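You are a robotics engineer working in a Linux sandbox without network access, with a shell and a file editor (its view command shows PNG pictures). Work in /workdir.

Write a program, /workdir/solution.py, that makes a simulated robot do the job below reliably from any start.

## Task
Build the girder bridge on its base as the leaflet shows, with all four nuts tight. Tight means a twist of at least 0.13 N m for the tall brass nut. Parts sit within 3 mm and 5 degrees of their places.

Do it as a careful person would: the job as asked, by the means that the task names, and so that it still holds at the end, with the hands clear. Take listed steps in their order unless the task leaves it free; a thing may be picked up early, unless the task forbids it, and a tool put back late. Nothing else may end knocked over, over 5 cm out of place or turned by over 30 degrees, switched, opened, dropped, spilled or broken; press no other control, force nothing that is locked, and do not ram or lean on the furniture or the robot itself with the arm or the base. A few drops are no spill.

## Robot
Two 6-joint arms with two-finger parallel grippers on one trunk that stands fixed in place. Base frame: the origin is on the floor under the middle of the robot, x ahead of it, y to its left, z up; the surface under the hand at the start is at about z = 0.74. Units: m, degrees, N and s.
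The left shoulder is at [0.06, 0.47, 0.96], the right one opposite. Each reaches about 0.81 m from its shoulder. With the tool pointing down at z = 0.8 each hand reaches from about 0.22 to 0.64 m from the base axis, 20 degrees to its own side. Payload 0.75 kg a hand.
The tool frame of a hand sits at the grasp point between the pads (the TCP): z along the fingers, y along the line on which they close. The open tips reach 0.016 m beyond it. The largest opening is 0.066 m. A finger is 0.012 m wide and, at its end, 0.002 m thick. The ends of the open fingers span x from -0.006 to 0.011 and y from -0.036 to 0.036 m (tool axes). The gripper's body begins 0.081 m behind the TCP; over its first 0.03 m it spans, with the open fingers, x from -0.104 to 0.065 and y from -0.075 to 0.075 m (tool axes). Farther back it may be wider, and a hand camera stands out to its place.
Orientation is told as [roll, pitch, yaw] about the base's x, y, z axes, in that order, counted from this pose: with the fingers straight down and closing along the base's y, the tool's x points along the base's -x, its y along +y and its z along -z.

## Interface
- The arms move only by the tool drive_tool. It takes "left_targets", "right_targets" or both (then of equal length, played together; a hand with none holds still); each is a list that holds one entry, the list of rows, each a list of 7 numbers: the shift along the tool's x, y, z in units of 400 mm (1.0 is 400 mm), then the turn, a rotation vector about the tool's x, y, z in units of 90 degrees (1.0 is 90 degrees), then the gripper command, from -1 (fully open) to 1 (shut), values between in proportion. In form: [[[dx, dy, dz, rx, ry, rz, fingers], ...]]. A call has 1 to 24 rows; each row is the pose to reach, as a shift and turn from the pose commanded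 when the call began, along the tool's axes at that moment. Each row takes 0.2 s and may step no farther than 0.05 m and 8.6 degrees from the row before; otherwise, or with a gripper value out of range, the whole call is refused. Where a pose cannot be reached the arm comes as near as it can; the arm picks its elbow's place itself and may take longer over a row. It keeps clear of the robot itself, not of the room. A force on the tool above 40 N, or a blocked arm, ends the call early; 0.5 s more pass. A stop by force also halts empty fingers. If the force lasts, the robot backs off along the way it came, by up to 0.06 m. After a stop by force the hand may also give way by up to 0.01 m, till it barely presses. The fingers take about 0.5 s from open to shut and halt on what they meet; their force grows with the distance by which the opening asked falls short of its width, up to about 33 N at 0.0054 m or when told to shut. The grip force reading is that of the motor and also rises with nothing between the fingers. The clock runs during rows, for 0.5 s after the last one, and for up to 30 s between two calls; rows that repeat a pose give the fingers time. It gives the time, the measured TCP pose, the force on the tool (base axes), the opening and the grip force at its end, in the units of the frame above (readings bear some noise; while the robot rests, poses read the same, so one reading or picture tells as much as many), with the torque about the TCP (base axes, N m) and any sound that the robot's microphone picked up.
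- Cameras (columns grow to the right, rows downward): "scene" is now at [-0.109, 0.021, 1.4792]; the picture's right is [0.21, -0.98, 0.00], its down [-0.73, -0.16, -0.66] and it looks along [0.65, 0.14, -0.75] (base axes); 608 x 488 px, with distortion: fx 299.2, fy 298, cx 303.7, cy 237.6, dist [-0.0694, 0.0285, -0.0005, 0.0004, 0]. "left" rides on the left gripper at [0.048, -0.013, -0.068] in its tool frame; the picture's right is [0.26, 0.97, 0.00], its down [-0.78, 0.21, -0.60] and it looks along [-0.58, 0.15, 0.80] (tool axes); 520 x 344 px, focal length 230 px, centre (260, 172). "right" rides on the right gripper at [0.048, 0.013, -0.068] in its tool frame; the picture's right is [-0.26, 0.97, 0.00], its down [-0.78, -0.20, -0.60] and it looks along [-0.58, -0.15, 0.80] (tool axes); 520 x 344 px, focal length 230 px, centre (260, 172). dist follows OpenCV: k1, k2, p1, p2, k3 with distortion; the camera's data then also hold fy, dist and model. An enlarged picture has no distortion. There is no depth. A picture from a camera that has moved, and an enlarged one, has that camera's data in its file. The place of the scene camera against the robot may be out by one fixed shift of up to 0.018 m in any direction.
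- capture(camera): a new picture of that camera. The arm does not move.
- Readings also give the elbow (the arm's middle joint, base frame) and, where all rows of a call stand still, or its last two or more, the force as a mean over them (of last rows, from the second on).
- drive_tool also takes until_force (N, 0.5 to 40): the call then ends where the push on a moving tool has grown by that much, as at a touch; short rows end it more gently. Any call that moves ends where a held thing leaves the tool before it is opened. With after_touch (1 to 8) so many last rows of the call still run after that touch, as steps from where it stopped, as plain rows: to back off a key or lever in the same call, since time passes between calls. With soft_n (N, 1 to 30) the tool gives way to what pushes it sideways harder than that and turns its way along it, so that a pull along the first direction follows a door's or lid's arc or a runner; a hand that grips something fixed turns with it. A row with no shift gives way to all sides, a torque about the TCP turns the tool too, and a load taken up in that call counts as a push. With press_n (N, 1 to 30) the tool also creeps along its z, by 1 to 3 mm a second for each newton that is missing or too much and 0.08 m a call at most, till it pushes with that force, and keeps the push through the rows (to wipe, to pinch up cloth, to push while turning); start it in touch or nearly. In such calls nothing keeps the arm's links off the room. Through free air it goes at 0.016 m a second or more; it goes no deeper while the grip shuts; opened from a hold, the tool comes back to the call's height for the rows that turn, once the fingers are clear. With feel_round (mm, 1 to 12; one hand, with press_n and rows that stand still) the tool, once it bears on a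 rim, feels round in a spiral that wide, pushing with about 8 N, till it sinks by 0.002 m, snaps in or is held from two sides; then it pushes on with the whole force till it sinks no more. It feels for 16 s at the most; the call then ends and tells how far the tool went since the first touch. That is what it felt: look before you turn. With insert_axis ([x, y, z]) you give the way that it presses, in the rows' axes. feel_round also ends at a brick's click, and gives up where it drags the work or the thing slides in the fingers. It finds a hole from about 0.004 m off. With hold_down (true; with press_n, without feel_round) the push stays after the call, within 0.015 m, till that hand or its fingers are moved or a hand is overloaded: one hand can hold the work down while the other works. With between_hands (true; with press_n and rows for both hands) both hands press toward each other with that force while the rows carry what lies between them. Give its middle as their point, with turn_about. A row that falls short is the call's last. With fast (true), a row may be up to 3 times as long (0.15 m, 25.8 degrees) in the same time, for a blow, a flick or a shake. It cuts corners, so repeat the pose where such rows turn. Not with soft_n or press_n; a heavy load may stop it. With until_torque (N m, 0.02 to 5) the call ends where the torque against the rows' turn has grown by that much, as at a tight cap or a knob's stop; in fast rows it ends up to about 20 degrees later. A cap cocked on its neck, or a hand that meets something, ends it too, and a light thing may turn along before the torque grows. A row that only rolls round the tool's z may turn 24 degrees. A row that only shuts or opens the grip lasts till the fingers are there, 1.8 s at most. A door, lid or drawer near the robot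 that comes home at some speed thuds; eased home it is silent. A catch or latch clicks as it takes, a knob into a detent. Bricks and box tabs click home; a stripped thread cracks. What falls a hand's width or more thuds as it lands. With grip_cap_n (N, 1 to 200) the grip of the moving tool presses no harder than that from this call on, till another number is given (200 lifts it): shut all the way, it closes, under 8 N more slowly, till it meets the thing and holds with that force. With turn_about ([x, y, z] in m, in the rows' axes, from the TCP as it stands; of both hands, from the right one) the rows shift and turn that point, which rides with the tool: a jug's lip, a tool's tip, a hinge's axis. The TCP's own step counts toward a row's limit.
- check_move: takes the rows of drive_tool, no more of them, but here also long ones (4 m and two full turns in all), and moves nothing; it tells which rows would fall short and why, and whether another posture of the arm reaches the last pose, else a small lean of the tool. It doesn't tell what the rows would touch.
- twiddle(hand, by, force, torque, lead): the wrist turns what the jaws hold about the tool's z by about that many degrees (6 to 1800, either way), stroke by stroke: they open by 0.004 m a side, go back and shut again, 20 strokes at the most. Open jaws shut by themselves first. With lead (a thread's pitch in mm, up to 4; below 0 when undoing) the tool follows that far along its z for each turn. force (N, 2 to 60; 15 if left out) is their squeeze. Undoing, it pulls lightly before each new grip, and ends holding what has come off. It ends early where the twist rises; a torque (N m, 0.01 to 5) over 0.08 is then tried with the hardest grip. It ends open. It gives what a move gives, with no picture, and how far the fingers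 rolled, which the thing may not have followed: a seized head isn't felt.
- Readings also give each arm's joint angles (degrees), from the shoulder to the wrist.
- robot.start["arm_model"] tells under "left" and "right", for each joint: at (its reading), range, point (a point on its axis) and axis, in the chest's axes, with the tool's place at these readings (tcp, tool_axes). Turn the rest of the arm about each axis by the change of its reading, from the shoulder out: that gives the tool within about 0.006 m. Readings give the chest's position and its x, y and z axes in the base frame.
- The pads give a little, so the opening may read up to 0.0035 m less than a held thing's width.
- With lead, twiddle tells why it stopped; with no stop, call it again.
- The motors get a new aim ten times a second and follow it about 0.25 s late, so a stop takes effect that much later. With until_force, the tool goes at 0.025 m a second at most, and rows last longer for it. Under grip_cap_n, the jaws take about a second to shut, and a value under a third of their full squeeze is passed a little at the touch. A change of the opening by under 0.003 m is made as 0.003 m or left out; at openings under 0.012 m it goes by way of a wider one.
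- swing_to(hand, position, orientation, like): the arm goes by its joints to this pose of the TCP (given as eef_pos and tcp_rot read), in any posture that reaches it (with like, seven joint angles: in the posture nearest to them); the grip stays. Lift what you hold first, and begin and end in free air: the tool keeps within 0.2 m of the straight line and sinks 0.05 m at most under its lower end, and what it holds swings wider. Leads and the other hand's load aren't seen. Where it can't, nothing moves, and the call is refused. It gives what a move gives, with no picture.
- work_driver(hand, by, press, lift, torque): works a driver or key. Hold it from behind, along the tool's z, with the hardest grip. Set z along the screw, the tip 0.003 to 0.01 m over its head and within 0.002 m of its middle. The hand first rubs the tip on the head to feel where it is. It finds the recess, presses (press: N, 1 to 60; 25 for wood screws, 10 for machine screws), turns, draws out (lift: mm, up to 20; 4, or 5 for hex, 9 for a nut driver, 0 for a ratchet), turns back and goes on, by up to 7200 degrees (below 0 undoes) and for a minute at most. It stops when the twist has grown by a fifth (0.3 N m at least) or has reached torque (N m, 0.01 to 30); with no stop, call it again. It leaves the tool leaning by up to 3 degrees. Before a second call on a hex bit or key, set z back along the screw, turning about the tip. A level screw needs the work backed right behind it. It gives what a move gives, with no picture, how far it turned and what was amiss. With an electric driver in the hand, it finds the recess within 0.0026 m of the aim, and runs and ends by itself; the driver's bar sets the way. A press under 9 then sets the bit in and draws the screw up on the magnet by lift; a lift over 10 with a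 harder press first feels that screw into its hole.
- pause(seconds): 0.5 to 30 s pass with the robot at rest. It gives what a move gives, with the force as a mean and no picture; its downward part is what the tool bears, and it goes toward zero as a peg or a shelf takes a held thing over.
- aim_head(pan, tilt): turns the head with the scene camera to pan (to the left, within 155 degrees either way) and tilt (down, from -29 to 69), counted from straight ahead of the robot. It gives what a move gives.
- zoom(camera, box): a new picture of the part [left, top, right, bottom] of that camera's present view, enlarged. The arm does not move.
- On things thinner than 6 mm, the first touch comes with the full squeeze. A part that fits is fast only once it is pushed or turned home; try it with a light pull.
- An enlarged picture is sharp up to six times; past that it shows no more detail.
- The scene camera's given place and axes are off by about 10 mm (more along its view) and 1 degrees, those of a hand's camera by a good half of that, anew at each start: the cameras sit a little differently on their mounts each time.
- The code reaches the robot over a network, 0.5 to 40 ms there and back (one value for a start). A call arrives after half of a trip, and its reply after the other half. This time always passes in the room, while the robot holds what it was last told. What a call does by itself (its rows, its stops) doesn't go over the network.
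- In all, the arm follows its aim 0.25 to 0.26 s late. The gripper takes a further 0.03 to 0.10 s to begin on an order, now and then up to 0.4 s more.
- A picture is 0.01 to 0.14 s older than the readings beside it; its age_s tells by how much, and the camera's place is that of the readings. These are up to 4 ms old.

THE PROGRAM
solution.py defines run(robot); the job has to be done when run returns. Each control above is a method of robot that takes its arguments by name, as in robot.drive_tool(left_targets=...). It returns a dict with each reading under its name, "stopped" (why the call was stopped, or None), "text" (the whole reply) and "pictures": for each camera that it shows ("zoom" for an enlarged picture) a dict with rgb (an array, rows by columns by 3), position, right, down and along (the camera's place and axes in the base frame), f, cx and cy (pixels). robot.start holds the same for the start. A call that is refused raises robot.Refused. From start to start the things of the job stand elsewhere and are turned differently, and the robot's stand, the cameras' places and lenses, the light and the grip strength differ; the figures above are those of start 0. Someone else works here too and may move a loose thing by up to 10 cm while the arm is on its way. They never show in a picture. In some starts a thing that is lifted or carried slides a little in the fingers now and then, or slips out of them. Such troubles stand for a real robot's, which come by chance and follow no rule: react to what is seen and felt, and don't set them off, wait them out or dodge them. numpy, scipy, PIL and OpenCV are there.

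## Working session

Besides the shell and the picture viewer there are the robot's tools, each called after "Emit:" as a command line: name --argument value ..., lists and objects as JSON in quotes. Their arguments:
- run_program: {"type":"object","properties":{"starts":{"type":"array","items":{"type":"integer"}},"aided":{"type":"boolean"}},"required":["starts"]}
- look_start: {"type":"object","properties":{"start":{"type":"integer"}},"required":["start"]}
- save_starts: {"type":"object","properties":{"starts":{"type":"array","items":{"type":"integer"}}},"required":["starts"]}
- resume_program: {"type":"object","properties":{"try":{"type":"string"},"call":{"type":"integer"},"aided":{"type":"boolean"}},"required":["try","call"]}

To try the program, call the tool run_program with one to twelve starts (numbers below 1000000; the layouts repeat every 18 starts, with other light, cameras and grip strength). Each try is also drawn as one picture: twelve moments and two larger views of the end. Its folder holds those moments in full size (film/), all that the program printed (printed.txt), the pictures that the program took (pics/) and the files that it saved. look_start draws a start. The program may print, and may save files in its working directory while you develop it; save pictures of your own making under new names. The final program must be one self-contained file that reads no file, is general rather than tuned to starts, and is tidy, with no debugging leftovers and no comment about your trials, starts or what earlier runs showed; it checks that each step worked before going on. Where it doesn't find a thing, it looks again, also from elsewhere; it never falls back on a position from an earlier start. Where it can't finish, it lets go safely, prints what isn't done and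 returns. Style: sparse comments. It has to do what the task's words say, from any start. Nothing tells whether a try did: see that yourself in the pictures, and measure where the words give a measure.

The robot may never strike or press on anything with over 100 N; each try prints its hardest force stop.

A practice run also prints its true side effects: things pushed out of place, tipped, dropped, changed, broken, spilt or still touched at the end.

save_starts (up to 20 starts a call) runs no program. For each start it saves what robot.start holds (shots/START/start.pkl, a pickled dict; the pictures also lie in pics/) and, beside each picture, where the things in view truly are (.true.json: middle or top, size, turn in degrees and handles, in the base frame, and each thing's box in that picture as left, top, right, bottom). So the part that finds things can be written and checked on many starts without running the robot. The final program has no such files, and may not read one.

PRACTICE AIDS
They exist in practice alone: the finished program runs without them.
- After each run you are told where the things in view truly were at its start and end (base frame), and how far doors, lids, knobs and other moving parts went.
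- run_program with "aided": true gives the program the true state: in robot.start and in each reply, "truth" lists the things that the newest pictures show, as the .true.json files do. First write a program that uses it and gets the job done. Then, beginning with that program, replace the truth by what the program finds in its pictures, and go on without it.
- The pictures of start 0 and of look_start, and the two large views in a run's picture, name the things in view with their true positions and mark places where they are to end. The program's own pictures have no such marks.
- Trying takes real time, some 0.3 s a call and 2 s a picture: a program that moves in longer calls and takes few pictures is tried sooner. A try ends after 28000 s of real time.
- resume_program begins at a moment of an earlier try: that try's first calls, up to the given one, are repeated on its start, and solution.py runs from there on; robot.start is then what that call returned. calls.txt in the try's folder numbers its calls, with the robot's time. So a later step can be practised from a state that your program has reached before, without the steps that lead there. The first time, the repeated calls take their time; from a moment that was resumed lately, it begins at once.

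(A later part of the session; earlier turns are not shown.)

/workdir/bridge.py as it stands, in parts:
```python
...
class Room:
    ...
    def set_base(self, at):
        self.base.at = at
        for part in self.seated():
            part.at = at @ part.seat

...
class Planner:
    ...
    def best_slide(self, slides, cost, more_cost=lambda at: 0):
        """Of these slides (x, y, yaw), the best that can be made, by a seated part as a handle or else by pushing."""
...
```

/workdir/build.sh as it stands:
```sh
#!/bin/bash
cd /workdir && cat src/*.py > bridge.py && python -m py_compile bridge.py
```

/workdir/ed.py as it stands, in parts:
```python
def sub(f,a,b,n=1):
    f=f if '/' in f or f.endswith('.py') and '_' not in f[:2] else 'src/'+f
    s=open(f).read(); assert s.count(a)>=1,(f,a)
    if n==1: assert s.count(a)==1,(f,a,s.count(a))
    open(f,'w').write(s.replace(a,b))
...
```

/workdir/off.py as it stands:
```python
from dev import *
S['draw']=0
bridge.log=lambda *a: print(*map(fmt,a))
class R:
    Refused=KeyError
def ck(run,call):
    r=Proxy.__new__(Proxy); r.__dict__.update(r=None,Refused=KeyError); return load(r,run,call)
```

```bash
cd /workdir && cat src/f_plan.py
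```

```text
# ---------------------------------------------------------------- choosing grips and places to set things down

HOVER = 7 * MM
RELAY = 3
RIM = np.pad(BASE.shape.skin[BASE.shape.skin[:, 2] < 5 * MM], ((0, 0), (0, 1)))


class Hold:
    """A way to hold a part at a pose: how wide the fingers may open there, and how far above it they must let go."""

    def __init__(self, cost, at, opening, drop):
        self.cost, self.at, self.opening, self.drop = cost, at, opening, drop


class Move:
    def __init__(self, arm, part, grip, pick, put, seat=None):
        self.arm, self.part, self.grip, self.pick, self.put, self.seat = arm, part, grip, pick, put, seat
        self.cost, self.base = pick.cost + put.cost + part.kind.effort[grip], arm.room.base.at


Slide = namedtuple('Slide', 'goal move clearing')


def entry(kind, seat):
    """How far above its seat a part's holes meet the tips that they go over."""
    tips = (TOP + 98.5) * MM if kind is TIE and abs(seat[0, 3]) < 0.05 else kind.tips
    return tips - seat[2, 3] - kind.holes[0, 2]


def way_out(T):
    """For each pose of the tool: the steepest way up that is square to the closing line, for a rise of 1."""
    way = (0, 0, 1) - T[..., :3, 1] * T[..., 2:3, 1].clip(-0.7, 0.7)
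    return way / way[..., 2:]


class Planner:
    def __init__(self, room, arms):
        self.room, self.arms, self.failed = room, arms, []

    def reach(self, arm, kind, at, grips, rise, least_elbow):
        """The strain of holding a part at each pose, by grip and by turn of the part."""
        T = (at[..., None, :, :] @ kind.turns)[..., None, :, :, :] @ kind.grips[grips, None]
        return np.maximum(strain(arm.joints(T), least_elbow), strain(arm.joints(up(rise) @ T), least_elbow - 3)), T

    def holds(self, arm, kind, at, rise, but, grips, drops=(0,), least_elbow=30):
        """For each of these grips that works, the best way to hold a part at a pose."""
        grips, upright = np.array(grips, int), at[2, 2] > 0.99
        cost, T = self.reach(arm, kind, at, grips, rise, least_elbow)
        g, turn = np.nonzero(np.isfinite(cost + kind.effort[grips, None]))
        best = {}
        for drop, spare in product(drops, (7, 4) if upright else (7, 4, 13)):
            extra = drop / 0.012 + (spare != 7) * 0.5
            worth = np.array([grips[a] not in best or best[grips[a]].cost > cost[a, b] + extra for a, b in zip(g, turn)], bool)
            if not worth.any():
                continue
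            a, b = g[worth], turn[worth]
            opening = np.minimum(kind.widths[grips[a]] + 2 * spare * MM, OPEN)
            balls = place(gripper(opening), up(drop) @ T[a, b])
            fingers = self.room.gap(balls[:, :-len(BODY)], but, 7 * MM, clutter=False) / MM
            if not upright:  # the fingers must come down past the part itself, and shut on nothing else
                for height in (0, 0.005, 0.01, 0.016, 0.024):
                    tips = place(balls[:, TIPS], pose(p=height * way_out(T[a, b])))
                    fingers = np.min([fingers, kind.distance(apply(inv(at), tips[..., :3])).min(1) / MM + 1, self.room.gap(tips, but, 7 * MM, False) / MM], 0)
                shut = self.room.gap(place(gripper(kind.widths[grips[a]])[:, TIPS], T[a, b]), but, 6 * MM, False) / MM
                fingers = np.minimum(fingers, 1.3 * shut)
            body = self.room.gap(balls[:, -len(BODY):], but, 20 * MM, clutter=False) / MM
            clutter = self.room.clutter_gap(balls).min(-1) / MM
            total = cost[a, b] + extra + np.square((7 - fingers) / 3.5) + ((20 - body) / 8) ** 3 + 4 * (clutter < 2) + (clutter < 8)
            for k in np.flatnonzero((fingers > 1.5) & (body > 4) & (clutter > -3) & ((balls[..., 2] - balls[..., 3]).min(-1) > TABLE + MM)):
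                if grips[a[k]] not in best or total[k] < best[grips[a[k]]].cost:
                    best[grips[a[k]]] = Hold(total[k], at @ kind.turns[b[k]], opening[k], drop)
        return best

    def shun(self, arm, kind, holds, end):
        """Raises the cost of holds that are like those of moves which failed at this end ('pick' or 'put')."""
        for move, (grip, hold) in product(self.failed, holds.items()):
            if move.part.kind is kind and np.linalg.norm(apply(getattr(move, end).at - hold.at, kind.shape.middle)) < 0.015:
                hold.cost += 0.7 + 2 * (move.arm is arm and kind.styles[grip] == kind.styles[move.grip])
        return holds

    def picks(self, arm, part, anyhow=False):
        """The holds for taking a part; one that lies, and is alike at both ends, may be stood on either."""
        ways, grips = part.at @ np.array(part.kind.ends), np.flatnonzero(part.kind.usual | anyhow)
        found = [item for at in ways[ways[:, 2, 2] > ways[:, 2, 2].max() - 0.5]
                 for item in self.holds(arm, part.kind, at, 0.04, [part], grips, least_elbow=20).items()]
        return self.shun(arm, part.kind, dict(sorted(found, key=lambda item: -item[1].cost)), 'pick')

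    def puts(self, arm, kind, seat, but):
        drops = (0, 0.01, 0.02, 0.03) if kind is PIER else (0.007,) if kind is NUT else (0, 0.005)
        holds = self.holds(arm, kind, self.room.base.at @ seat, entry(kind, seat) + 0.02, but, np.flatnonzero(kind.firm), drops)
        return self.shun(arm, kind, holds, 'put')

    def to_seat(self, parts, seats):
        """The best next move that brings one of the parts to, or nearer to, one of the seats."""
        kind = parts[0].kind
        picks = {(arm, part): self.picks(arm, part) for arm in self.arms for part in parts}
        puts = {(arm, n): self.puts(arm, kind, seat, parts[:len(parts) == 1]) for arm in self.arms for n, seat in enumerate(seats)}
        moves = [Move(arm, part, grip, picks[arm, part][grip], put, seats[n]) for (arm, n), holds in puts.items()
                 for part in parts for grip, put in holds.items() if grip in picks[arm, part]]
        best = min(moves, key=lambda move: move.cost, default=None)
        if best and best.cost < 7:
            return best
        onward = self.table(kind, [(arm, holds) for (arm, _), holds in puts.items()])
        for part in sorted(parts, key=lambda p: self.table(kind, [(arm, picks[arm, p]) for arm in self.arms]).min()):
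            relay = self.aside(part, onward)
            if relay:
                return relay if best is None or relay.cost + RELAY < best.cost else best
        return best

    def table(self, kind, found):
        """The least cost by arm and grip, from (arm, holds) pairs."""
        cost = np.full((len(self.arms), len(kind.grips)), np.inf)
        for arm, holds in found:
            for grip, hold in holds.items():
                cost[self.arms.index(arm), grip] = min(cost[self.arms.index(arm), grip], hold.cost)
        return cost

    def spots(self, part, avoid=()):
        """Poses on the free table, or on the bare base, where a part can stand well clear of everything and of the zones to avoid."""
        kind, room = part.kind, self.room
        yaws = np.arange(0, 2 * np.pi / len(kind.turns) - 0.01, 22.5 * DEG)
        x, y, yaw = np.array(list(product(np.arange(*AREA[:, 0], 0.015), np.arange(*AREA[:, 1], 0.02), yaws))).T
        at = flat(x, y, TABLE, yaw)
        foot = kind.shape.skin[kind.shape.skin[:, 2] < 2 * MM]
        ends = apply(at, foot[[foot[:, 0].argmin(), foot[:, 0].argmax()]].clip(-0.09, 0.09))
        at = at[(ends[..., :2] @ room.safe[:, :2].T + room.safe[:, 2] < 0).all((1, 2))]
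        foot = np.c_[foot, np.zeros(len(foot))][::len(foot) // 16 + 1]
        balls = place(foot, at)
        at = at[(room.gap(balls, [part], clutter=False) > 0.016) & (room.floor_gap(balls).min(-1) > 0.012)]
        for zone in avoid:
            at = at[((place(foot, at)[..., :2] @ zone[:, :2].T + zone[:, 2]).max(-1) > 0.025).all(-1)]
        if kind in (PIER, GIRDER) and not avoid:
            x, y, yaw = np.array(list(product((-0.04, -0.02, 0, 0.02, 0.04), (-0.03, -0.015, 0, 0.015, 0.03), yaws))).T
            on_base = flat(x, y, TOP * MM, yaw)
            on_base = room.base.at @ on_base[np.abs(place(foot, on_base)[..., 1]).max(1) < 0.055]
            at = np.concatenate([at, on_base[room.gap(place(foot, up(0.02) @ on_base), [part], clutter=False) > 0.016]])
        return at

    def aside(self, part, onward=None, avoid=()):
        """A move to a free spot from where the part gets on best, given the cost of its last move by arm and grip."""
        kind = part.kind
        picks = [self.picks(arm, part) for arm in self.arms]
        first = self.table(kind, zip(self.arms, picks)) + kind.effort
        last = kind.effort + (np.zeros_like(first) if onward is None else onward)
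        spots = self.spots(part, avoid)
        if not (np.isfinite(first).any() and np.isfinite(last).any() and len(spots)):
            return None
        grips = set()
        for style, cost in product(np.unique(kind.styles[kind.usual]), (*first, *last, kind.effort)):
            alike = np.flatnonzero(kind.styles == style)
            grips.add(alike[(cost[alike] + 1e-3 * kind.effort[alike]).clip(0, 1e3).argmin()])
        grips = sorted(grips)
        first, last = first[:, grips], last[:, grips]
        there = np.array([[self.reach(arm, kind, spots, [grip], 0.04, 24)[0].min((1, 2)) for grip in grips] for arm in self.arms])
        way = 3 * np.linalg.norm(spots[:, :2, 3] - part.at[:2, 3], axis=1)
        checked, doubt = {}, np.zeros(len(spots))
        for _ in range(80):
            rest = (there + last[..., None]).min((0, 1))
            hop = (there + doubt + rest).min(2) + kind.effort[grips] + 2 * RELAY
            total = first[..., None] + there + way + doubt + np.minimum(rest, (there + hop[..., None]).min((0, 1)))
            a, g, k = np.unravel_index(total.argmin(), total.shape)
            if not np.isfinite(total[a, g, k]):
                break
            if k in checked:
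                move = Move(self.arms[a], part, grips[g], picks[a][grips[g]], checked[k][a][grips[g]])
                move.cost = total[a, g, k]
                return move
            checked[k] = [self.holds(arm, kind, spots[k], 0.04, [part], grips, least_elbow=24) for arm in self.arms]
            for (arm, holds), end in product(zip(self.arms, checked[k]), ('pick', 'put')):
                self.shun(arm, kind, holds, end)
            there[..., k] = self.table(kind, zip(self.arms, checked[k]))[:, grips]
            doubt += 0.15 + 0.3 * (np.linalg.norm(spots[:, :2, 3] - spots[k, :2, 3], axis=1) < 0.025)
            doubt[list(checked)] = 0
        return None

    def movable(self):
        return [part for part in self.room.loose() if any(self.picks(arm, part) for arm in self.arms)]

    def clear(self, part, zone):
        """A move that takes a part out of a zone or, where there is no spot for it, takes a smaller one away to make room."""
        room, parts = self.room, self.room.parts
        move = self.aside(part, avoid=[zone])
        smaller = [] if move else [other for other in self.movable() if other.kind.shape.radius < part.kind.shape.radius]
        if smaller:
            room.parts = [other for other in parts if other not in smaller]
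            move = self.aside(part, avoid=[zone])
            room.parts = parts
            if move:
                skin = apply(move.put.at, part.kind.shape.skin)
                return self.aside(min(smaller, key=lambda other: other.gap(skin)), avoid=[zone, ConvexHull(skin[:, :2]).equations])
        return move

    def rescue(self, parts):
        """A move that takes up one of the parts anyhow, to put it away as it then sits in the fingers."""
        moves = [Move(arm, part, grip, pick, pick) for part in parts for arm in self.arms for grip, pick in self.picks(arm, part, True).items()]
        moves = {(move.arm, move.part.kind.styles[move.grip]): move for move in sorted(moves, key=lambda move: -move.cost)}
        best = (np.inf, None)
        for rank, move in enumerate(sorted(moves.values(), key=lambda move: move.cost)):
            kind = move.part.kind
            if move.pick.cost + 2 < best[0]:
                put = self.resting(move.arm, move.part, inv(kind.grips[move.grip]), kind.widths[move.grip], lying=rank < 8 or best[1] is None)
                best = min(best, (move.pick.cost + put.cost + rank / 10 if put else np.inf, move), key=lambda offer: offer[0])
        return best[1]

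    def uncover(self, part):
        """A move that takes another loose part away from beside this one."""
        skin = apply(part.at, part.kind.shape.skin)
        gaps = {other: other.gap(skin) for other in self.room.loose() if other is not part}
        for other in sorted(gaps, key=gaps.get):
            move = gaps[other] < 0.025 and (self.clear(other, ConvexHull(skin[:, :2]).equations - (0, 0, 0.015)) or self.rescue([other]))
            if move:
                return move

    def resting(self, arm, part, grip, width, lying=True):
        """The best way to set a part down that sits in the fingers like this: upright, or else lying so that it can be taken anew."""
        kind, opening, at = part.kind, min(width + 0.012, OPEN), part.at
        places = (self.spots(part)[:, None] @ kind.turns[::1 + 2 * kind.round]).reshape(-1, 4, 4)
        yaws = np.round(heading(places), 2)
        for rest, end in product(kind.rests[:1] + kind.tipped * bool(abs(grip[1, 1]) > 0.9) + kind.rests[1:] * lying, kind.ends):
            balls = place(gripper(min(opening, width + 8 * MM)), rest @ end @ inv(grip))
            if (balls[:, 2] - balls[:, 3]).min() < -MM:
                continue
            spots, offers = places @ rest @ end, {}
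            tools = spots @ inv(grip)
            cost = strain(arm.joints(tools), 24) + strain(arm.joints(up(0.04) @ tools), 24) + 4 * (1 + tools[:, 2, 2])
            cost += 6 * np.linalg.norm(spots[:, :2, 3] - (0.42, 0.2 * arm.side), axis=1)
            for k in np.argsort(cost)[:min(np.isfinite(cost).sum(), 1500)]:
                balls = place(gripper(opening), tools[k])
                if yaws[k] not in offers and self.room.gap(balls, [part]) > 5 * MM and self.room.gap(balls[-len(BODY):], [part]) > 12 * MM:
                    part.at = spots[k]
                    offers[yaws[k]] = Hold(cost[k] + (rest[2, 2] < 0.3 and min(self.take_strain([part], True), 99)), spots[k], opening, 0)
            part.at = at
            if offers:
                return min(offers.values(), key=lambda hold: hold.cost)

    def put_away(self, arm):
        """A move that sets the held part down on a free spot."""
        hold = self.resting(arm, arm.held, arm.grip, arm.width())
        if not hold:
            raise Trouble(f'there is no free spot for the {arm.held.kind.name}')
        log(' put away', hold.at[:3, 3] * 1e3, hold.at[2, 2], hold.cost)  #DEV
        return Move(arm, arm.held, 0, hold, hold)

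    def top_strain(self, bases, spare):
        """For each pose of the base: the strain of putting on the trusses, ties and nuts, with some reach to spare."""
        cost = np.zeros(len(bases))
        for kind in (NUT, TRUSS, TIE):
            grips = np.flatnonzero(kind.firm & (kind.effort < 2.2) & (kind.leans % 15 == 0))
            for seat in kind.seats:
                k = np.flatnonzero(np.isfinite(cost))
                if len(k):
                    costs = [self.reach(arm, kind, flat(spare, -spare * arm.side, 0) @ bases[k] @ seat, grips, entry(kind, seat) + 0.02, 30)[0]
                             for arm in self.arms]
                    cost[k] += (np.min(costs, (0, 3)) + kind.effort[grips]).min(-1)
        return cost

    def slid(self, slides):
        base = self.room.base.at
        return flat(base[0, 3] + slides[..., 0], base[1, 3] + slides[..., 1], TABLE, heading(base) + slides[..., 2])

    def take_strain(self, parts, anyhow=False):
        """The least cost of taking one of these parts."""
        kind = parts[0].kind
        return (self.table(kind, [(arm, self.picks(arm, part, anyhow)) for arm in self.arms for part in parts]) + kind.effort).min()

    def nut_strain(self, at):
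        """How hard the loose nuts are to take with the finished bridge standing at a pose."""
        room, base, parts = self.room, self.room.base.at, self.room.parts
        nuts = room.loose(NUT)
        room.parts = room.seated() + nuts + [Part(kind, at, seat=seat) for kind in (TRUSS, TIE) for seat in kind.seats]
        room.set_base(at)
        cost = sum(min(self.take_strain([nut]), 40) for nut in nuts)
        room.parts = parts
        room.set_base(base)
        return cost

    def station(self):
        """A slide of the base that brings its top within reach and frees the nuts behind it; None if there is no need."""
        base = self.room.base.at
        least = self.nut_strain(up(-1) @ base)
        in_reach = self.top_strain(base[None], 4 * MM)[0] < 10
        if in_reach and self.nut_strain(base) < least + 6:
            return None
        slides = np.array(list(product(np.arange(-0.18, 0.001, 0.01), np.arange(-0.2, 0.201, 0.01), (-12 * DEG, 0, 12 * DEG))))
        slide = self.best_slide(slides, self.top_strain(self.slid(slides), 12 * MM), lambda at: max(self.nut_strain(at) - least, 0))
        if slide is None and not in_reach:
            raise Trouble('the base cannot be brought within reach')
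        return slide if slide and np.linalg.norm((slide.goal - base)[:2, 3]) > 0.015 or not in_reach else None

    def unblock(self, parts, seats, most):
        """A slide of the base after which one of the parts can be taken and seated, at a cost below `most`; or None."""
        room, base, kind = self.room, self.room.base.at, parts[0].kind
        slides = np.array(list(product((0.025, 0, -0.025, -0.05), (-0.12, -0.09, -0.06, -0.045, -0.03, 0, 0.03, 0.045, 0.06, 0.09, 0.12), (0,))))
        cost = []
        for at in self.slid(slides):
            room.set_base(at)
            puts = self.table(kind, [(arm, self.puts(arm, kind, seat, ())) for arm in self.arms for seat in seats])
            cost.append(self.take_strain(parts, parts[0].at[2, 2] < 0.9) + puts.min())
        room.set_base(base)
        return self.best_slide(slides, np.where((np.array(cost) < most) & slides.any(1), cost, np.inf))

    def best_slide(self, slides, cost, more_cost=lambda at: 0):
        """Of these slides (x, y, yaw), the best that can be made, by a seated part as a handle or else by pushing."""
        room, base = self.room, self.room.base.at
        cost = cost + 50 * np.hypot(slides[:, 0], 1.5 * slides[:, 1]) + 8 * np.abs(slides[:, 2])
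        handles = [(arm, part, grip, pick) for part in room.seated() if part.kind in (PIER, GIRDER, DECK) and len(room.seated()) < 8
                   for arm in self.arms for grip, pick in self.picks(arm, part).items() if part.kind.firm[grip]]
        movable, stuck, best = self.movable(), [], (np.inf, None)
        for k in np.argsort(cost)[:400]:
            if cost[k] >= best[0]:
                break
            goal = self.slid(slides[k])
            swept = place(RIM, self.slid(np.outer(np.linspace(0.3, 1, 8) ** 2, slides[k]))).reshape(-1, 4)
            blockers = [part for part in room.loose() if part.gap(swept[:, :3]) < min(0.014, part.gap(apply(base, RIM[:, :3])) - MM)]
            total = cost[k] + 3 * len(blockers) + 600 * max(0.015 - room.floor_gap(swept).min(), 0)
            if total < best[0] and all(part in movable and stuck.count(part) < 4 for part in blockers):
                moves = [Move(arm, part, grip, pick, Hold(0, goal @ inv(base) @ pick.at, pick.opening, 0)) for arm, part, grip, pick in handles]
                for move in moves:
                    move.cost += strain(move.arm.joints(move.put.at @ move.part.kind.grips[move.grip]))
                    move.cost += {DECK: 0, GIRDER: 8, PIER: 8 + 1e3 * max(np.hypot(*slides[k, :2]) - 0.06, 0)}[move.part.kind]
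                move = min((move for move in moves if move.cost < 35), key=lambda m: m.cost, default=None)
                total += move.cost / 4 if move else 9
                total += more_cost(goal) if total < best[0] else 0
                if total < best[0] and (move or self.shove(goal)):
                    clearing = [self.clear(part, ConvexHull(swept[:, :2]).equations) for part in blockers]
                    stuck += [part for part, way in zip(blockers, clearing) if not way]
                    total += sum(4 * (way.part is not part) if way else np.inf for part, way in zip(blockers, clearing))
                    if total < best[0]:
                        best = total, Slide(goal, move, min(clearing, key=lambda way: way.cost, default=None))
        return best[1]

    def shove(self, home):
        """The best push of the base toward a pose: the arm, the tool's pose on the base, and where the base goes; or None."""
        room, base = self.room, self.room.base.at
        way, turn = (home - base)[:2, 3], np.clip(heading(inv(base) @ home), -6 * DEG, 6 * DEG)
        best = (np.inf, None)
        for side, length in product(range(4), (0.02, 0.035, 0.05, 0.07)):
            face = flat(0, 0, 0, side * np.pi / 2) @ flat(-BASE.shape.high[side % 2], 0, 10.5 * MM)
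            shift = length * (base @ face)[:2, 0]
            gain = np.linalg.norm(way) - np.linalg.norm(way - shift)
            t = np.linspace(0, 1, 5)
            path = flat(*(base[:2, 3] + np.outer(t, shift)).T, TABLE, heading(base) + t * turn)
            cost = -200 * gain + 600 * max(0.01 - room.floor_gap(place(RIM, path[1:])).min(), 0)
            for arm, lean, roll in product(self.arms, (25, 35), (0, 1)) if gain > 4 * MM else ():
                R = spin(1, -lean * DEG) @ DOWN @ spin(2, roll * np.pi)
                touch = face @ pose(R, -R @ (FINGER[0, 1 + roll] * MM, 0, PAD[2]))
                total = cost + strain(arm.joints(np.array([path @ touch, up(0.04) @ path @ touch]))).max() + lean / 25
                if total < best[0]:
                    hand = place(gripper(OPEN), base @ touch)
                    behind = hand - np.r_[0.02 * shift / length, 0, 0]
                    if room.gap(hand, [room.base], clutter=False) > 4 * MM and room.gap(behind) > 4 * MM:
                        best = total, (arm, touch, path[-1])
        return best[1]
```

```bash
cd /workdir && cat src/h_job.py
```

```text
# ---------------------------------------------------------------- the job

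class Job:
    def __init__(self, robot):
        self.robot, self.room = robot, Room()
        self.arms = [Arm(robot, self.room, name) for name in ('left', 'right')]
        self.scene = Scene(robot)
        self.planner, self.hands = Planner(self.room, self.arms), Hands(self.room, self.scene)
        self.home, self.slides, self.pushes, self.audited = None, 0, 0, False

    def missing(self, kind):
        return len(kind.seats) - sum(part.kind is kind for part in self.room.parts)

    def open_seats(self, kind):
        taken = [part.seat for part in self.room.seated() if part.kind is kind]
        return [seat for seat in kind.seats if not any(np.allclose(other[:2, 3], seat[:2, 3], atol=5 * MM) for other in taken)]

    def due(self):
        return next((kind for kind in KIT if self.open_seats(kind)), None)

    def slack_nuts(self):
        return [part for part in self.room.seated() if part.kind is NUT and not part.tight]

    def astray(self):
        """How far the base is from where it stood before it was drawn near."""
        return 0 if self.home is None else np.linalg.norm((self.home - self.room.base.at)[:2, 3])

    def undone(self):
        """What is still to do, in words."""
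        left = [f'{len(self.open_seats(kind))} {kind.name}(s) not in place' for kind in KIT if self.open_seats(kind)]
        left += [f'{len(self.slack_nuts())} nut(s) not tight'] * bool(self.slack_nuts())
        return left + ['the base not back in its place'] * bool(self.astray() > 0.04)

    def use(self, arm):
        for other in self.arms:
            if other is not arm:
                other.park()
        return arm

    def survey(self):
        """Finds the base, the loose parts and the clutter afresh; parts that are out of sight keep their places."""
        room, first = self.room, self.scene.cam is None
        for arm in self.arms:
            arm.park()
        pic = self.scene.panorama()
        cam = room.find_base(pic, pic.told if first else self.scene.cam)
        before = [part for part in room.loose() if not (part.hidden or any(part is arm.held for arm in self.arms) or room.unmoved(pic, cam, part))]
        room.parts, due = [part for part in room.parts if part not in before], self.due()
        for seat in self.open_seats(due) if due and not first else ():
            if self.missing(due):
                room.find_on_pins(pic, cam, due, seat)
        for kind in (TRUSS, DECK, GIRDER, TIE, PIER, NUT):
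            room.find_parts(pic, cam, kind, self.missing(kind), fallen=not first)
        for part in before:
            if self.missing(part.kind) > 0 and all(np.linalg.norm(part.middle() - other.middle()) > 0.015 for other in room.parts):
                room.parts.append(part)
        if first:
            cam = self.scene.cam = room.refine(pic, cam)
            room.note_decoys(pic, cam)
        room.map_clutter(pic, cam)
        for kind in filter(self.missing, KIT):
            room.find_trace(pic, cam, kind)
        if not (any(part.perched for part in room.loose()) or any(map(self.missing, (GIRDER, DECK, TRUSS, TIE)))):
            room.doubt_seated(pic, cam)
        log('survey', room.base.at[:2, 3] * 1e3, heading(room.base.at) / DEG, 'missing', [self.missing(k) for k in KIT])  #DEV

    def spot_parts(self, pic, fallen=False):
        for kind in KIT:
            for part in self.room.find_parts(pic, pic.cam, kind, self.missing(kind), fallen):
                part.hidden = True

    def calibrate(self, arm):
        self.use(arm).set_fingers(OPEN)
        for pic in arm.calibrate():
            self.spot_parts(pic)
        log('calibrated', np.round(arm.error[:6] / DEG, 1).tolist(), arm.error[6:12], arm.error[12:], 'missing', [self.missing(k) for k in KIT])  #DEV

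    def visit(self, spot, distances=(0.24, 0.32), earlier=()):
        """Brings a hand's camera to where it sees a spot, from another side than earlier pictures did; gives that arm, if any can."""
        def cost(arm, q):
            return strain(q) - 25 * min([0.16] + [np.linalg.norm((arm.tool(q) @ arm.mount - pic.cam)[:2, 3]) for pic in earlier])

        offers = [(cost(arm, q), arm, q) for arm in self.arms for q in arm.viewpoints([spot], distances, (10, 30, 50))]
        if offers:
            _, arm, q = min(offers, key=lambda offer: offer[0])
            self.use(arm).travel(q, OPEN)
            arm.drive([arm.aim])
            return arm

    def search(self, kind):
        """Looks over the table from the hands, round the base first, till a part of this kind turns up."""
        around = [(0.1, -0.1), (0.1, 0.1), (0, -0.22), (0, 0.22), (-0.13, -0.1), (-0.13, 0.1), (0.15, 0.35), (-0.12, 0.35), (-0.12, -0.33)]
        for x, y in around:
            arm = self.visit(self.room.base.at[:3, 3] + (x, y, 0))
            if arm:
                self.spot_parts(arm.mask(arm.look()), True)
                if self.room.loose(kind):
                    return
        self.room.phantoms.clear()
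        raise Trouble(f'no {kind.name} is to be found')

    def verify(self, part, seat):
        """Has a close look at a part that seems to be in a seat."""
        arm = self.visit(part.middle(), (0.16, 0.22, 0.3))
        if arm:
            self.hands.check(arm, part, seat)
        part.near = None

    def examine(self, part):
        """Looks from several sides at how a part lies."""
        room, part.vague = self.room, False
        half = part.kind.shape.radius + (0.04 if part.perched else 0.01)
        points = part.middle() + half * np.vstack([np.eye(3), -np.eye(3)])
        self.use(None)
        pictures = [self.scene.look(points)]
        for _ in range(3):
            arm = self.visit(part.middle(), (0.18, 0.24, 0.3), pictures[1:])
            pictures += [arm.mask(arm.look(points))] if arm else []
        room.parts.remove(part)
        found = room.find_anyhow(pictures, part)
        room.parts.append(found or part)
        if found:
            found.hidden = True
            self.survey()
        elif part.perched:
            room.forget(part)

    def carry(self, move):
        log(describe(move))  #DEV
        self.use(move.arm)
        self.planner.failed.append(move)
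        self.audited = False
        if self.hands.grasp(move):
            self.hands.lift(move.arm, move.part)
            if move.seat is None:
                self.hands.set_down(self.planner.put_away(move.arm) if move.put is move.pick else move)
            elif move.part.kind is NUT:
                self.hands.start_nut(move)
            else:
                self.hands.seat(move)
        elif move.seat is not None and np.linalg.norm(move.part.middle() - apply(self.room.base.at @ move.seat, move.part.kind.shape.middle)) < 3 * MM:
            move.part.at, move.part.near = self.room.base.at @ move.seat, move.seat
        self.planner.failed.pop()

    def fetch(self, kind):
        """Brings a part to its seat, or a step nearer; what lies on the base or on other things goes first."""
        planner, room, seats = self.planner, self.room, self.open_seats(kind)
        strays = [part for part in room.loose() if part.perched or room.support(part.middle()) > TABLE]
        parts = sorted(strays, key=lambda part: -part.middle()[2])[:1] or room.loose(kind)
        if not parts:
            return self.search(kind)
        move = planner.to_seat(parts, seats) if parts[0].kind is kind else planner.aside(parts[0])
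        move = move or planner.rescue([part for part in parts if part.perched or part.at[2, 2] < 0.9])
        awkward = move.pick.cost + min(move.part.kind.effort[move.grip], 7) if move else np.inf
        slide = awkward > 9 and self.slides < 6 and not strays and planner.unblock(parts, seats, awkward - 4)
        if slide:
            return self.slide_base(slide)
        move = move or planner.uncover(parts[0]) or planner.rescue(parts)
        if not move:
            parts[0].vague = True
            raise Trouble(f'there is no way to move a {parts[0].kind.name} on')
        self.carry(move)

    def slide_base(self, slide):
        """Clears a part out of the base's way or, once that is free, slides the base."""
        log('slide', (slide.goal - self.room.base.at)[:2, 3] * 1e3, slide.move and describe(slide.move), slide.clearing and slide.clearing.part.kind.name)  #DEV
        if slide.clearing:
            return self.carry(slide.clearing)
        self.home = self.room.base.at if self.home is None else self.home
        self.slides += 1
        if slide.move:
            self.use(slide.move.arm)
            self.hands.drag(slide.move)
        else:
            self.push(slide.goal)

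    def push(self, goal):
        shove = self.planner.shove(goal)
        if shove:
            log('PUSH', shove[0].name, self.room.base.at[:2, 3] * 1e3, shove[2][:2, 3] * 1e3, self.home[:2, 3] * 1e3, heading(inv(self.room.base.at) @ self.home) / DEG)  #DEV
            self.use(shove[0])
            self.hands.push(*shove)

    def run_down(self, nut):
        arm = min(self.arms, key=lambda a: self.planner.reach(a, NUT, nut.at, [TURNING], 0.02, 24)[0].min())
        self.hands.turn_nut(self.use(arm), nut)

    def audit(self):
        """Has a last look at the two ties that no nut holds down."""
        for part in self.room.seated():
            if part.kind is TIE and abs(part.seat[0, 3]) < 0.05:
                self.verify(part, part.seat)
        self.audited = True

    def push_back(self):
        if not self.pushes:
            self.survey()
        self.pushes += 1
        self.push(self.home)

    def step(self):
        """Does the next thing; False when nothing is left."""
        kind = self.due()
        uncalibrated = [arm for arm in self.arms if not arm.calibrated]
        doubtful = next((part for part in self.room.loose() if part.vague or part.near is not None), None)
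        if uncalibrated:
            self.calibrate(uncalibrated[0])
        elif doubtful:
            self.examine(doubtful) if doubtful.vague else self.verify(doubtful, doubtful.near)
        elif self.slack_nuts():
            self.run_down(self.slack_nuts()[0])
        elif kind:
            slide = kind is TRUSS and len(self.open_seats(TRUSS)) == 2 and self.slides < 6 and self.planner.station()
            self.slide_base(slide) if slide else self.fetch(kind)
        elif not self.audited:
            self.audit()
        elif self.astray() > 0.025 and self.pushes < 8:
            self.push_back()
        else:
            return False
        return True

    def empty_hands(self, blindly):
        for arm in self.arms:
            if arm.held:
                self.hands.set_down(self.planner.put_away(self.use(arm)), blindly)

    def recover(self, setbacks):
        for arm in self.arms:
            self.hands.let_go(arm)
        self.survey()
        self.empty_hands(setbacks > 1)

    def build(self):
        """Works step by step for as long as that gets it on; after a setback it looks at everything afresh and empties its hands."""
        unsure, setbacks, steps, furthest = True, 0, 0, 0
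        while setbacks < 12 and steps < 50:
            try:
                if unsure:
                    self.recover(setbacks)
                    unsure = False
                elif not self.step():
                    break
            except Exception as trouble:
                print(f'Setback: {trouble}.')
                log('TROUBLE', trouble, traceback.format_exc().split('  File')[-2].split('\n')[0][-30:] if isinstance(trouble, Trouble) else traceback.format_exc())  #DEV
                setbacks, unsure = setbacks + 1, True
            steps, progress = steps + 1, sum(1 + part.tight for part in self.room.seated())
            if progress > furthest:
                setbacks, steps, furthest = 0, 0, progress
            save(self)  #DEV

    def finish(self):
        for action in [lambda arm=arm: self.hands.let_go(arm) for arm in self.arms] + [lambda: self.empty_hands(True)] + [arm.park for arm in self.arms]:
            try:
                action()
            except Exception as trouble:
                print(f'Setback: {trouble}.')
        left = self.undone()
        print('Not done: ' + '; '.join(left) + '.' if left else 'The bridge is built and its four nuts are tight.')


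def run(robot):
    job = Job(robot)
    job.build()
    job.finish()
```

```bash
cd /workdir && cat src/c_parts.py; cat mc.py; cat t47.py
```

```text
# ---------------------------------------------------------------- the kit and the gripper (mm; origin at the bottom middle, x along the length)

ROD_X, ROD_Y, PIN_X, PITCH, TOP = 101.6, 38.1, 33.87, 12.7, 15.6
BOTH = (-1, 1)
RODS = [(a * ROD_X, b * ROD_Y) for a in BOTH for b in BOTH]
PAD = np.array([2.5, 0, 16]) * MM
# sections of a finger: z, its span in x, and its span in y beyond half the opening
FINGER = np.array([(16, -3.5, 8.5, 0, 2), (-52, -26, 31, 7.3, 26), (-81, -18, 23, 6.5, 28)])


def hand_shape(opening):
    half = opening / 2 / MM
    fingers = [np.vstack([box((x0, x1), (s * (half + y0), s * (half + y1)), (z,)) for z, x0, x1, y0, y1 in FINGER]) for s in BOTH]
    body = [box(54, 156, (-104, -81)), box((-115, 30), 70, (-160, -100)), lathe([(90, -240), (90, -150)], n=8)]
    return Shape([(V, 'grey') for V in fingers + body], step=200)


FOREARM_SHAPE = Shape([(box((-30, 330), 80, (-35, 35)), 'grey')], step=400)


def finger_skin():
    points = []
    for z in (16, 13, 9, 4, -2, -9, -17, -26, -35, -44, -52, -62, -72):
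        x0, x1, y0, y1 = (np.interp(-z, -FINGER[:, 0], column) for column in FINGER.T[1:])
        points += [(x, y, z, 0.02 * (16 - z)) for x in np.linspace(x0, x1, int((x1 - x0) / 7) + 2) for y in (y0, y1)]
        points += [(x, y, z, 0.02 * (16 - z)) for x in (x0, x1) for y in np.linspace(y0, y1, int((y1 - y0) / 8) + 2)[1:-1]]
    return np.array(points) * MM


SKIN = finger_skin()
# balls (x, y, z, radius) that fill the rail, the camera, the motor, the depth camera and the wrist
BODY = np.array([(x, y, -92, 12) for x in (-15, 0, 15) for y in range(-66, 67, 12)] + [(54, y, -76, 14) for y in (-13, 0, 13)]
                + [(x, y, -122, 24) for x in (-30, 0) for y in (-15, 15)] + [(x, 0, z, 28) for x in (-65, -90) for z in (-122, -138)]
                + [(0, 0, z, 40) for z in (-160, -185, -210)]) * MM
HAND_CORNERS = np.array([(0, s * 58, -92, 26) for s in BOTH] + [(54, 0, -76, 20), (-90, 0, -128, 32), (0, 0, -195, 40)]) * MM
HAND_BALLS = np.vstack([SKIN, SKIN * [1, -1, 1, 1], BODY])
TIPS = HAND_BALLS[:, 2] > -0.02
SLIDES = np.outer(np.repeat([1, -1, 0], [len(SKIN), len(SKIN), len(BODY)]), [0, 1, 0, 0])


def gripper(opening):
    """The gripper as balls (x, y, z, radius) in the tool frame, for each opening."""
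    return HAND_BALLS + np.asarray(opening)[..., None, None] / 2 * SLIDES


def slab(length, width, low, high, x=0.0, y=0.0):
    return x, y, (low + high) / 2, length / 2, width / 2, (high - low) / 2, 0


def post(diameter, low, high, x=0.0, y=0.0):
    return x, y, (low + high) / 2, 0, 0, (high - low) / 2, diameter / 2


def pin(foot, top, at=(0, 0), cone=3.5):
    return lathe([(6, foot), (6, top - cone), (3, top)], at, 12), 'grey'


def walls(length, width, low, high, colour):
    return [(box(length, (s * width / 2, s * (width / 2 - 1.5)), (low, high)), colour) for s in BOTH]


def grips(width, heights, along=(0,), across=(0,), yaws=(0,), past=0, leans=np.arange(-45, 46, 7.5), fetch=0.0, side=0):
    """Rows of: opening, the fingertips' place, the yaw of the closing line from the part's y, the lean about it, how unfit to seat the part,
    and by how much the part is taken to be rolled over. Leaning fingers reach `past` the middle of a round thing, lest they squeeze it out.
    """
    return [(width, *((x, y, z + 6 * abs(np.sin(lean * DEG))) - past * np.sin(lean * DEG) * spin(2, yaw * DEG)[:, 0]), yaw, lean, fetch, side)
            for z, x, y, yaw, lean in product(heights, along, across, yaws, leans)]


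def fetching(width, heights, leans=(-55, -45, -30, -15, 0, 15, 30, 45, 55), fetch=1.0, **where):
    """Grips that bring a part near, or set it upright, but are not fit to seat it."""
    return grips(width, heights, leans=leans, fetch=fetch, **where)


def salvaging(side, width, heights, leans=(-58, -48, -35, -18, 0, 18, 35, 48, 58), **where):
    """Grips that only take up a part which lies awkwardly."""
    return grips(width, heights, leans=leans, fetch=3.0, side=side, yaws=(0, 180) if side % 180 else (0,), **where)


class Kind:
    """A sort of part: its looks, the room it takes, its symmetry, its grips, its seats (x, y, z, yaw) on the base's top, and how it can fall."""

    def __init__(self, name, shape, blocks, symmetry=2, holds=(), seats=(), holes=(), tips=101, falls=()):
        self.name, self.shape, self.colour = name, shape, shape.solids[0][1]
        self.blocks = np.float32(blocks) * np.float32(MM)
        self.turns = flat(0, 0, 0, np.arange(symmetry) * 2 * np.pi / symmetry)
        self.round = symmetry > 6
        self.seats = [flat(x * MM, y * MM, (TOP + z) * MM, yaw * DEG) for x, y, z, yaw in seats]
        self.holes, self.tips = np.array(holes) * MM, (TOP + tips) * MM
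        self.ends = [np.eye(4)] + [pose(spin(0, np.pi), 2 * shape.middle * (0, 0, 1))] * (symmetry > 2)
        self.rests = [np.eye(4)]
        for R in (spin(axis, angle * DEG) for axis, angle in falls):
            self.rests.append(pose(R, -np.r_[(R @ shape.middle)[:2], (shape.at @ R[2]).min()]))
        edge = pose(p=shape.low * (1, 0, 0))
        self.tipped = [edge @ pose(spin(1, -70 * DEG)) @ inv(edge)] if symmetry == 2 and shape.high[2] < 0.03 else []  # from here it falls upright
        width, x, y, z, yaw, self.leans, fetch, side = np.array(holds, float).reshape(-1, 8).T
        R = spin(2, yaw * DEG) @ spin(1, self.leans * DEG) @ DOWN
        self.grips = pose(spin(0, -side * DEG)) @ pose(R, np.c_[x, y, z] * MM - R @ PAD)
        self.widths, self.firm, self.usual, self.styles = width * MM, fetch == 0, fetch < 3, self.leans + 100 * yaw + 1e5 * fetch + 1e6 * side
        tilt = np.arccos(np.clip(-self.grips[:, 2, 2], -1, 1))
        self.effort = np.square(tilt / (28 * DEG)) + np.square(x / 18) + 4 * fetch + 0.03 * np.where(self.usual, self.firm * (z - z[self.usual].min(initial=99)), z)
        body = place(BODY, self.grips)
        self.effort[(self.distance(body[..., :3]) - body[..., 3]).min(1) < 4 * MM] = np.inf

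    def distance(self, P):
        d = np.maximum(np.abs(P[..., None, :] - self.blocks[:, :3]) - self.blocks[:, 3:6], 0)
        return np.hypot(np.maximum(np.hypot(d[..., 0], d[..., 1]) - self.blocks[:, 6], 0), d[..., 2]).min(-1)


BASE = Kind(
    'base',
    Shape([(box(270, 116, (TOP - 12, TOP)), 'wood'), (box(124, 112, (TOP, TOP + 0.2)), 'teal')]
          + [pin(TOP, TOP + 102, at, 4.5) for at in RODS], step=2.5),
    [slab(270, 116, 0, TOP)] + [post(6, TOP, TOP + 102, *at) for at in RODS])
PIER = Kind(
    'pier', Shape([(lathe([(21, 0), (22, 0.5), (22, 35.5), (21, 36)], n=36), 'cream')], [(0, 0, 0, 0, 36, 6.7)], 1.5),
    [post(22, 0, 36)], 36, grips(22, (19, 25), past=2) + fetching(22, (25,), (-62, -55, 55, 62), past=2) + fetching(22, (12,), (-90, 90), past=4)
    + salvaging(90, 36, (-4,), (0,), across=(-18,)),
    [(x, y, 0, 0) for x, y in RODS], [(0, 0, 0)], falls=[(1, 90)])
GIRDER = Kind(
    'girder',
    Shape([(box(101.6, 31.75, (10.5, 12)), 'green'), *walls(101.6, 31.75, 0, 11.8, 'green'), pin(12, 21)],
          [(0, PITCH * (i + 0.5), s * PITCH / 2, 10.5, 12, 4) for i in range(-4, 4) for s in BOTH]
          + [(0, s * ROD_Y, 0, 10.5, 12, 6.5) for s in BOTH]),
    [slab(101.6, 31.75, 0, 12), post(6, 12, 22)], 2,
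    grips(31.75, (3,), range(-36, 37, 12)) + fetching(6, (13.6,), yaws=range(0, 180, 30), past=1)
    + salvaging(90, 12, (7,), along=(-20, 20), across=(-6,)) + salvaging(151, 33.6, (-12,), across=(-2.9,))
    + salvaging(180, 31.75, (-11, -6), along=(-24, 0, 24)),
    [(s * ROD_X, 0, 25.5, 90) for s in BOTH], [(s * ROD_Y, 0, 10.5) for s in BOTH], falls=[(0, 90), (0, 151), (1, 170)])
DECK = Kind(
    'deck',
    Shape([(box(241.3, 50.8, (0, 1.5)), 'blue'), *walls(241.3, 50.8, 0.2, 12, 'blue')],
          [(0, PITCH * i, PITCH * j, 0, 1.5, 4) for i in range(-9, 10) for j in (-1.5, -0.5, 0.5, 1.5) if abs(i) != 8 or abs(j) > 1]
          + [(0, s * ROD_X, 0, 0, 1.5, 6.5) for s in BOTH], 3),
    [slab(241.3, 50.8, 0, 1.5)] + [slab(241.3, 1.5, 0, 12, y=s * 24.65) for s in BOTH], 2,
    grips(50.8, (2.5,), range(-30, 31, 15)) + salvaging(0, 50.8, (2.5,), along=(-55, 55)) + salvaging(180, 50.8, (-9,), (0,))
    + salvaging(180, 50.8, (-9,), (35, 55), along=(75,)),
    [(0, 0, 37.5, 0)], [(s * ROD_X, 0, 0) for s in BOTH], 46.5, falls=[(0, 180)])
TRUSS = Kind(
    'truss',
    Shape([(lathe([(14, 0), (14, 52)], (s * ROD_X, 0)), 'red') for s in BOTH]
          + [(box(191, 12, (42, 52)), 'red'), (box(191, 16, (0, 1.5)), 'red'), (box(191, 2, (0.2, 12)), 'red')]
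          + [pin(52, 61, (s * PIN_X, 0)) for s in BOTH], [(i, s * ROD_X, 0, 0, 52, 6.8) for i, s in enumerate(BOTH)], 2.5),
    [slab(217.2, 14, 0, 52)] + [post(6, 52, 62, s * PIN_X) for s in BOTH], 2,
    grips(12, (43,), range(-30, 31, 15)) + fetching(6, (53,), (-66, -60, 60, 66), along=(-PIN_X, PIN_X), yaws=(90,), past=2.7)
    + salvaging(0, 12, (43,), along=(-55, 55)) + salvaging(180, 16, (-7,))
    + salvaging(90, 52, (-3, 2), along=(-80, -55, -35, -15, 0, 15, 35, 55, 80), across=(-26,)),
    [(0, s * ROD_Y, 37.5, 0) for s in BOTH], [(s * ROD_X, 0, 0) for s in BOTH], falls=[(0, 90)])
TIE = Kind(
    'tie',
    Shape([(box(95.25, 19.05, (0, 1.5)), 'yellow'), *walls(44, 19.05, 0.2, 12, 'yellow')],
          [(0, PITCH * i, 0, 0, 1.5, 4) for i in range(-2, 3)] + [(0, s * ROD_Y, 0, 0, 1.5, 6.5) for s in BOTH], 1.5),
    [slab(95.25, 19.05, 0, 1.5), slab(44, 19.05, 0, 12)], 2,
    grips(19.05, (3,), (-12, 0, 12)) + fetching(44, (3.5,), across=(-8.8, 8.8), yaws=(90,))
    + salvaging(90, 12, (1,), across=(-6,)) + salvaging(180, 19.05, (-9,), along=(-12, 0, 12)),
    [(x, 0, 89.5, 90) for x in (-ROD_X, -PIN_X, PIN_X, ROD_X)], [(s * ROD_Y, 0, 0) for s in BOTH], falls=[(0, 90), (0, 180)])
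NUT = Kind(
    'nut', Shape([(lathe([(13, 0), (13, 10)], n=6), 'brass')], [(0, 0, 0, 0, 10, 6.5)], 0.8),
    [post(15, 0, 10)], 6,
    fetching(13, (2.5,), past=1) + fetching(15, (2.5,), (-55, -45, 45, 55), 2, yaws=(90,))
    + fetching(15, (-1,), (-90, 90), yaws=(90,), past=3) + salvaging(90, 10, (-3,), (0,), across=(-5,))
    + grips(13, (2.5, 5.5), (-PAD[0] / MM,), leans=(0,)) + grips(13, (4.5,), leans=(0,)),
    [(x, y, 91, 0) for x, y in RODS], [(0, 0, 0)], falls=[(0, 90)])
# two shallow grips that clear the tie: with the nut on the wrist's axis, and in the middle of the pads, where they bear more torque
TURNING, TIGHTENING, THREAD = len(NUT.grips) - 2, len(NUT.grips) - 1, 1.25 * MM
NUT.effort[TURNING:] = np.inf
KIT = (PIER, GIRDER, DECK, TRUSS, TIE, NUT)


import os,sys
from t33 import *
for arg in sys.argv[2:]:
    os.environ['REAL'],s=arg.split(':'); s=int(s); rng=np.random.default_rng(s+1000*int(sys.argv[1]))
    job,out=setup(s); room=job.room; carry=job.carry; t=time.time(); n_drop=[0]
    def c(m):
        p,k=m.part,m.part.kind
        if m.put is m.pick:
            h=job.planner.resting(m.arm,p,inv(k.grips[m.grip]),k.widths[m.grip]); p.at=h.at if h.at[2,2]<0.3 else flat(*h.at[:2,3],TABLE,heading(h.at)); out.append('RESCUE'); return
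        if n_drop[0]<4 and rng.random()<0.2:
            for _ in range(30):
                f=rng.random(); xy=(m.pick.at*(1-f)+m.put.at*f)[:2,3]+rng.normal(size=2)*(0.02+0.05*f); rest=k.rests[rng.integers(len(k.rests))]
                at=flat(*xy,TABLE,rng.random()*7)@rest; sk=apply(at,k.shape.skin)
                if room.gap(np.c_[sk,0*sk[:,0]],[p])>3*MM and (xy@room.safe[:,:2].T+room.safe[:,2]<0.01).all() and room.support(xy)==TABLE:
                    p.at=at; n_drop[0]+=1; out.append(f'\n  FALL {k.name}{(xy*1e3).round().astype(int).tolist()} up{rest[2,2]:.0f} base{(room.base.at[:2,3]*1e3).round().astype(int).tolist()}'); return
        carry(m)
    job.carry=c; res='ok'
    try:
        for n in range(70):
            if not job.step(): break
        else: res='LOOP'
    except Trouble as e: res=str(e).upper()
    print(arg,res,n,f'{time.time()-t:.0f}s','slides',job.slides,'' if res in('ok','-') else ' '.join(out).split('\n')[-1][:260],flush=True)
    if res not in('ok','-'):
        for a in ('carry','use','survey','search','audit'): delattr(job,a)
        del job.hands.drag,job.hands.push; job.robot=job.scene.robot=None
        for a in job.arms: a.robot=None
        P(open(f'v/mc{sys.argv[1]}_{s}.pkl','wb')).dump(job)
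from off import *
class U(pickle.Unpickler):
    def persistent_load(s,p): return KINDS[p]
def get(n): return U(open(f'v/mc{n}.pkl','rb')).load()
for n in sys.argv[1:] if __name__=='__main__' else ():
    job=get(n); pl,room=job.planner,job.room
    for p in room.loose():
        if p.at[2,2]<0.9:
            k=p.kind; print(n,k.name,p.middle()*1e3,'axis',p.at[:3,2].round(2).tolist(),[len(pl.picks(a,p,True)) for a in job.arms])
            for _ in range(3):
                t=time.time(); m=pl.rescue([p])
                if not m: break
                h=pl.resting(m.arm,p,inv(k.grips[m.grip]),k.widths[m.grip]); print('  ',describe(m)[5:60],h.at[:3,3]*1e3,h.at[2,2].round(2),round(h.cost,1),f'{time.time()-t:.0f}s'); p.at=h.at
                if h.at[2,2]>0.3: break
            for arm in () if m else job.arms:
                g=np.arange(len(k.grips)); rows=[]
                for e in k.ends:
                  cost,T=pl.reach(arm,k,p.at@e,g,0.04,20)
                  for a,b in zip(*np.nonzero(np.isfinite(cost+k.effort[:,None]))):
                    B=place(gripper(min(k.widths[a]+.008,OPEN)),T[a,b]); f,bo,lo,cl=room.gap(B[:-len(BODY)],[p],clutter=False)*1e3,room.gap(B[-len(BODY):],[p],clutter=False)*1e3,((B[:,2]-B[:,3]).min()-TABLE)*1e3,room.clutter_gap(B).min()*1e3
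                    rows.append((min(f,bo,lo,cl+4),f'   {arm.name[0]} w{k.widths[a]*1e3:.0f} l{k.leans[a]:.0f} c{cost[a,b]:.1f} fing {f:.0f} body {bo:.0f} low {lo:.1f} cl {cl:.0f} tilt {np.arccos(-T[a,b,2,2])/DEG:.0f} yz {T[a,b,2,1]:.2f}'))
                for r in sorted(rows)[::-1][:2]: print(r[1])
```

```bash
cd /workdir && cat ed.py && python - <<'E'
from ed import *
sub('f_plan', """        room.set_base(base)
        return self.best_slide(slides, np.where((np.array(cost) < most) & slides.any(1), cost, np.inf))
""", """        room.set_base(base)
        cost = np.array(cost)
        return self.best_slide(slides, np.where(cost < min(most, cost[~slides.any(1)][0] - 3), cost, np.inf))
""")
sub('c_parts', "[(0, 0, 0)], falls=[(1, 90)])", "[(0, 0, 0)], falls=[(1, 90), (0, 90)])")
E
./build.sh; grep -n "rests" src/*.py | cut -c1-200; python t47.py 2_50 2_57 2_44 2_49 2_52 2_47
```

```text
def sub(f,a,b,n=1):
    f=f if '/' in f or f.endswith('.py') and '_' not in f[:2] else 'src/'+f
    s=open(f).read(); assert s.count(a)>=1,(f,a)
    if n==1: assert s.count(a)==1,(f,a,s.count(a))
    open(f,'w').write(s.replace(a,b))
def between(f,a,b,new):
    """replace from the start of a up to (not including) b"""
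    f='src/'+f; s=open(f).read(); assert s.count(a)==1,(f,a,s.count(a))
    i=s.index(a); j=len(s) if b is None else s.index(b,i+1)
    open(f,'w').write(s[:i]+new+s[j:])
src/c_parts.py:91:        self.rests = [np.eye(4)]
src/c_parts.py:93:            self.rests.append(pose(R, -np.r_[(R @ shape.middle)[:2], (shape.at @ R[2]).min()]))
src/d_room.py:164:                offers = [self.try_blob(pic, cam, kind, rest, blobs[stat], stat[4], known) for rest in kind.rests[:None if fallen else 1]]
src/d_room.py:178:        """How well a patch of colour passes for a part that rests in this way; that part; and its count of edges."""
src/d_room.py:239:        """A part at this pose, laid level if it rests on the table or the base."""
src/d_room.py:241:        for rest in kind.rests:
src/f_plan.py:219:        for rest, end in product(kind.rests[:1] + kind.tipped * bool(abs(grip[1, 1]) > 0.9) + kind.rests[1:] * lying, kind.ends):
src/g_hands.py:190:        rests = flat(*(part.at - goal)[:2, 3], 0) @ goal
src/g_hands.py:192:        part.at = rests
2_50 pier [745.9 328.4 751. ] axis [-0.68, -0.73, 0.0] [2, 0]
   l w36 l0 c0.5 fing 30 body 30 low 4.1 cl 24 tilt 40 yz -0.00
   l w36 l0 c0.5 fing 30 body 30 low 4.1 cl 24 tilt 40 yz 0.00
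2_44 pier [658.  -10.9 751. ] axis [0.98, 0.19, 0.0] [0, 0]
2_49 pier [624.8 -14.  751. ] axis [-1.0, 0.01, 0.0] [0, 0]
   l w22 l55 c0.6 fing -1 body 13 low -1.9 cl 56 tilt 45 yz -0.50
   l w22 l-55 c0.9 fing -1 body 17 low -1.9 cl 56 tilt 45 yz 0.50
2_52 girder [757.3 294.1 749.9] axis [-0.42, 0.24, -0.87] [0, 0]
   l w12 l0 c3.2 fing 30 body 30 low -0.2 cl 44 tilt 61 yz 0.87
   l w12 l0 c2.5 fing 30 body 30 low -0.2 cl 44 tilt 61 yz -0.87
2_47 nut [ 572.6 -117.7  746.5] axis [0.98, 0.18, 0.0] [0, 0]
   r w15 l55 c0.5 fing 9 body -13 low 3.1 cl 63 tilt 35 yz 0.00
   r w15 l55 c1.4 fing 15 body -17 low -22.0 cl 25 tilt 66 yz 0.87Traceback (most recent call last):
  File "<stdin>", line 2, in <module>
  File "/workdir/ed.py", line 3, in sub
    s=open(f).read(); assert s.count(a)>=1,(f,a)
      ~~~~^^^
FileNotFoundError: [Errno 2] No such file or directory: 'src/f_plan'
```

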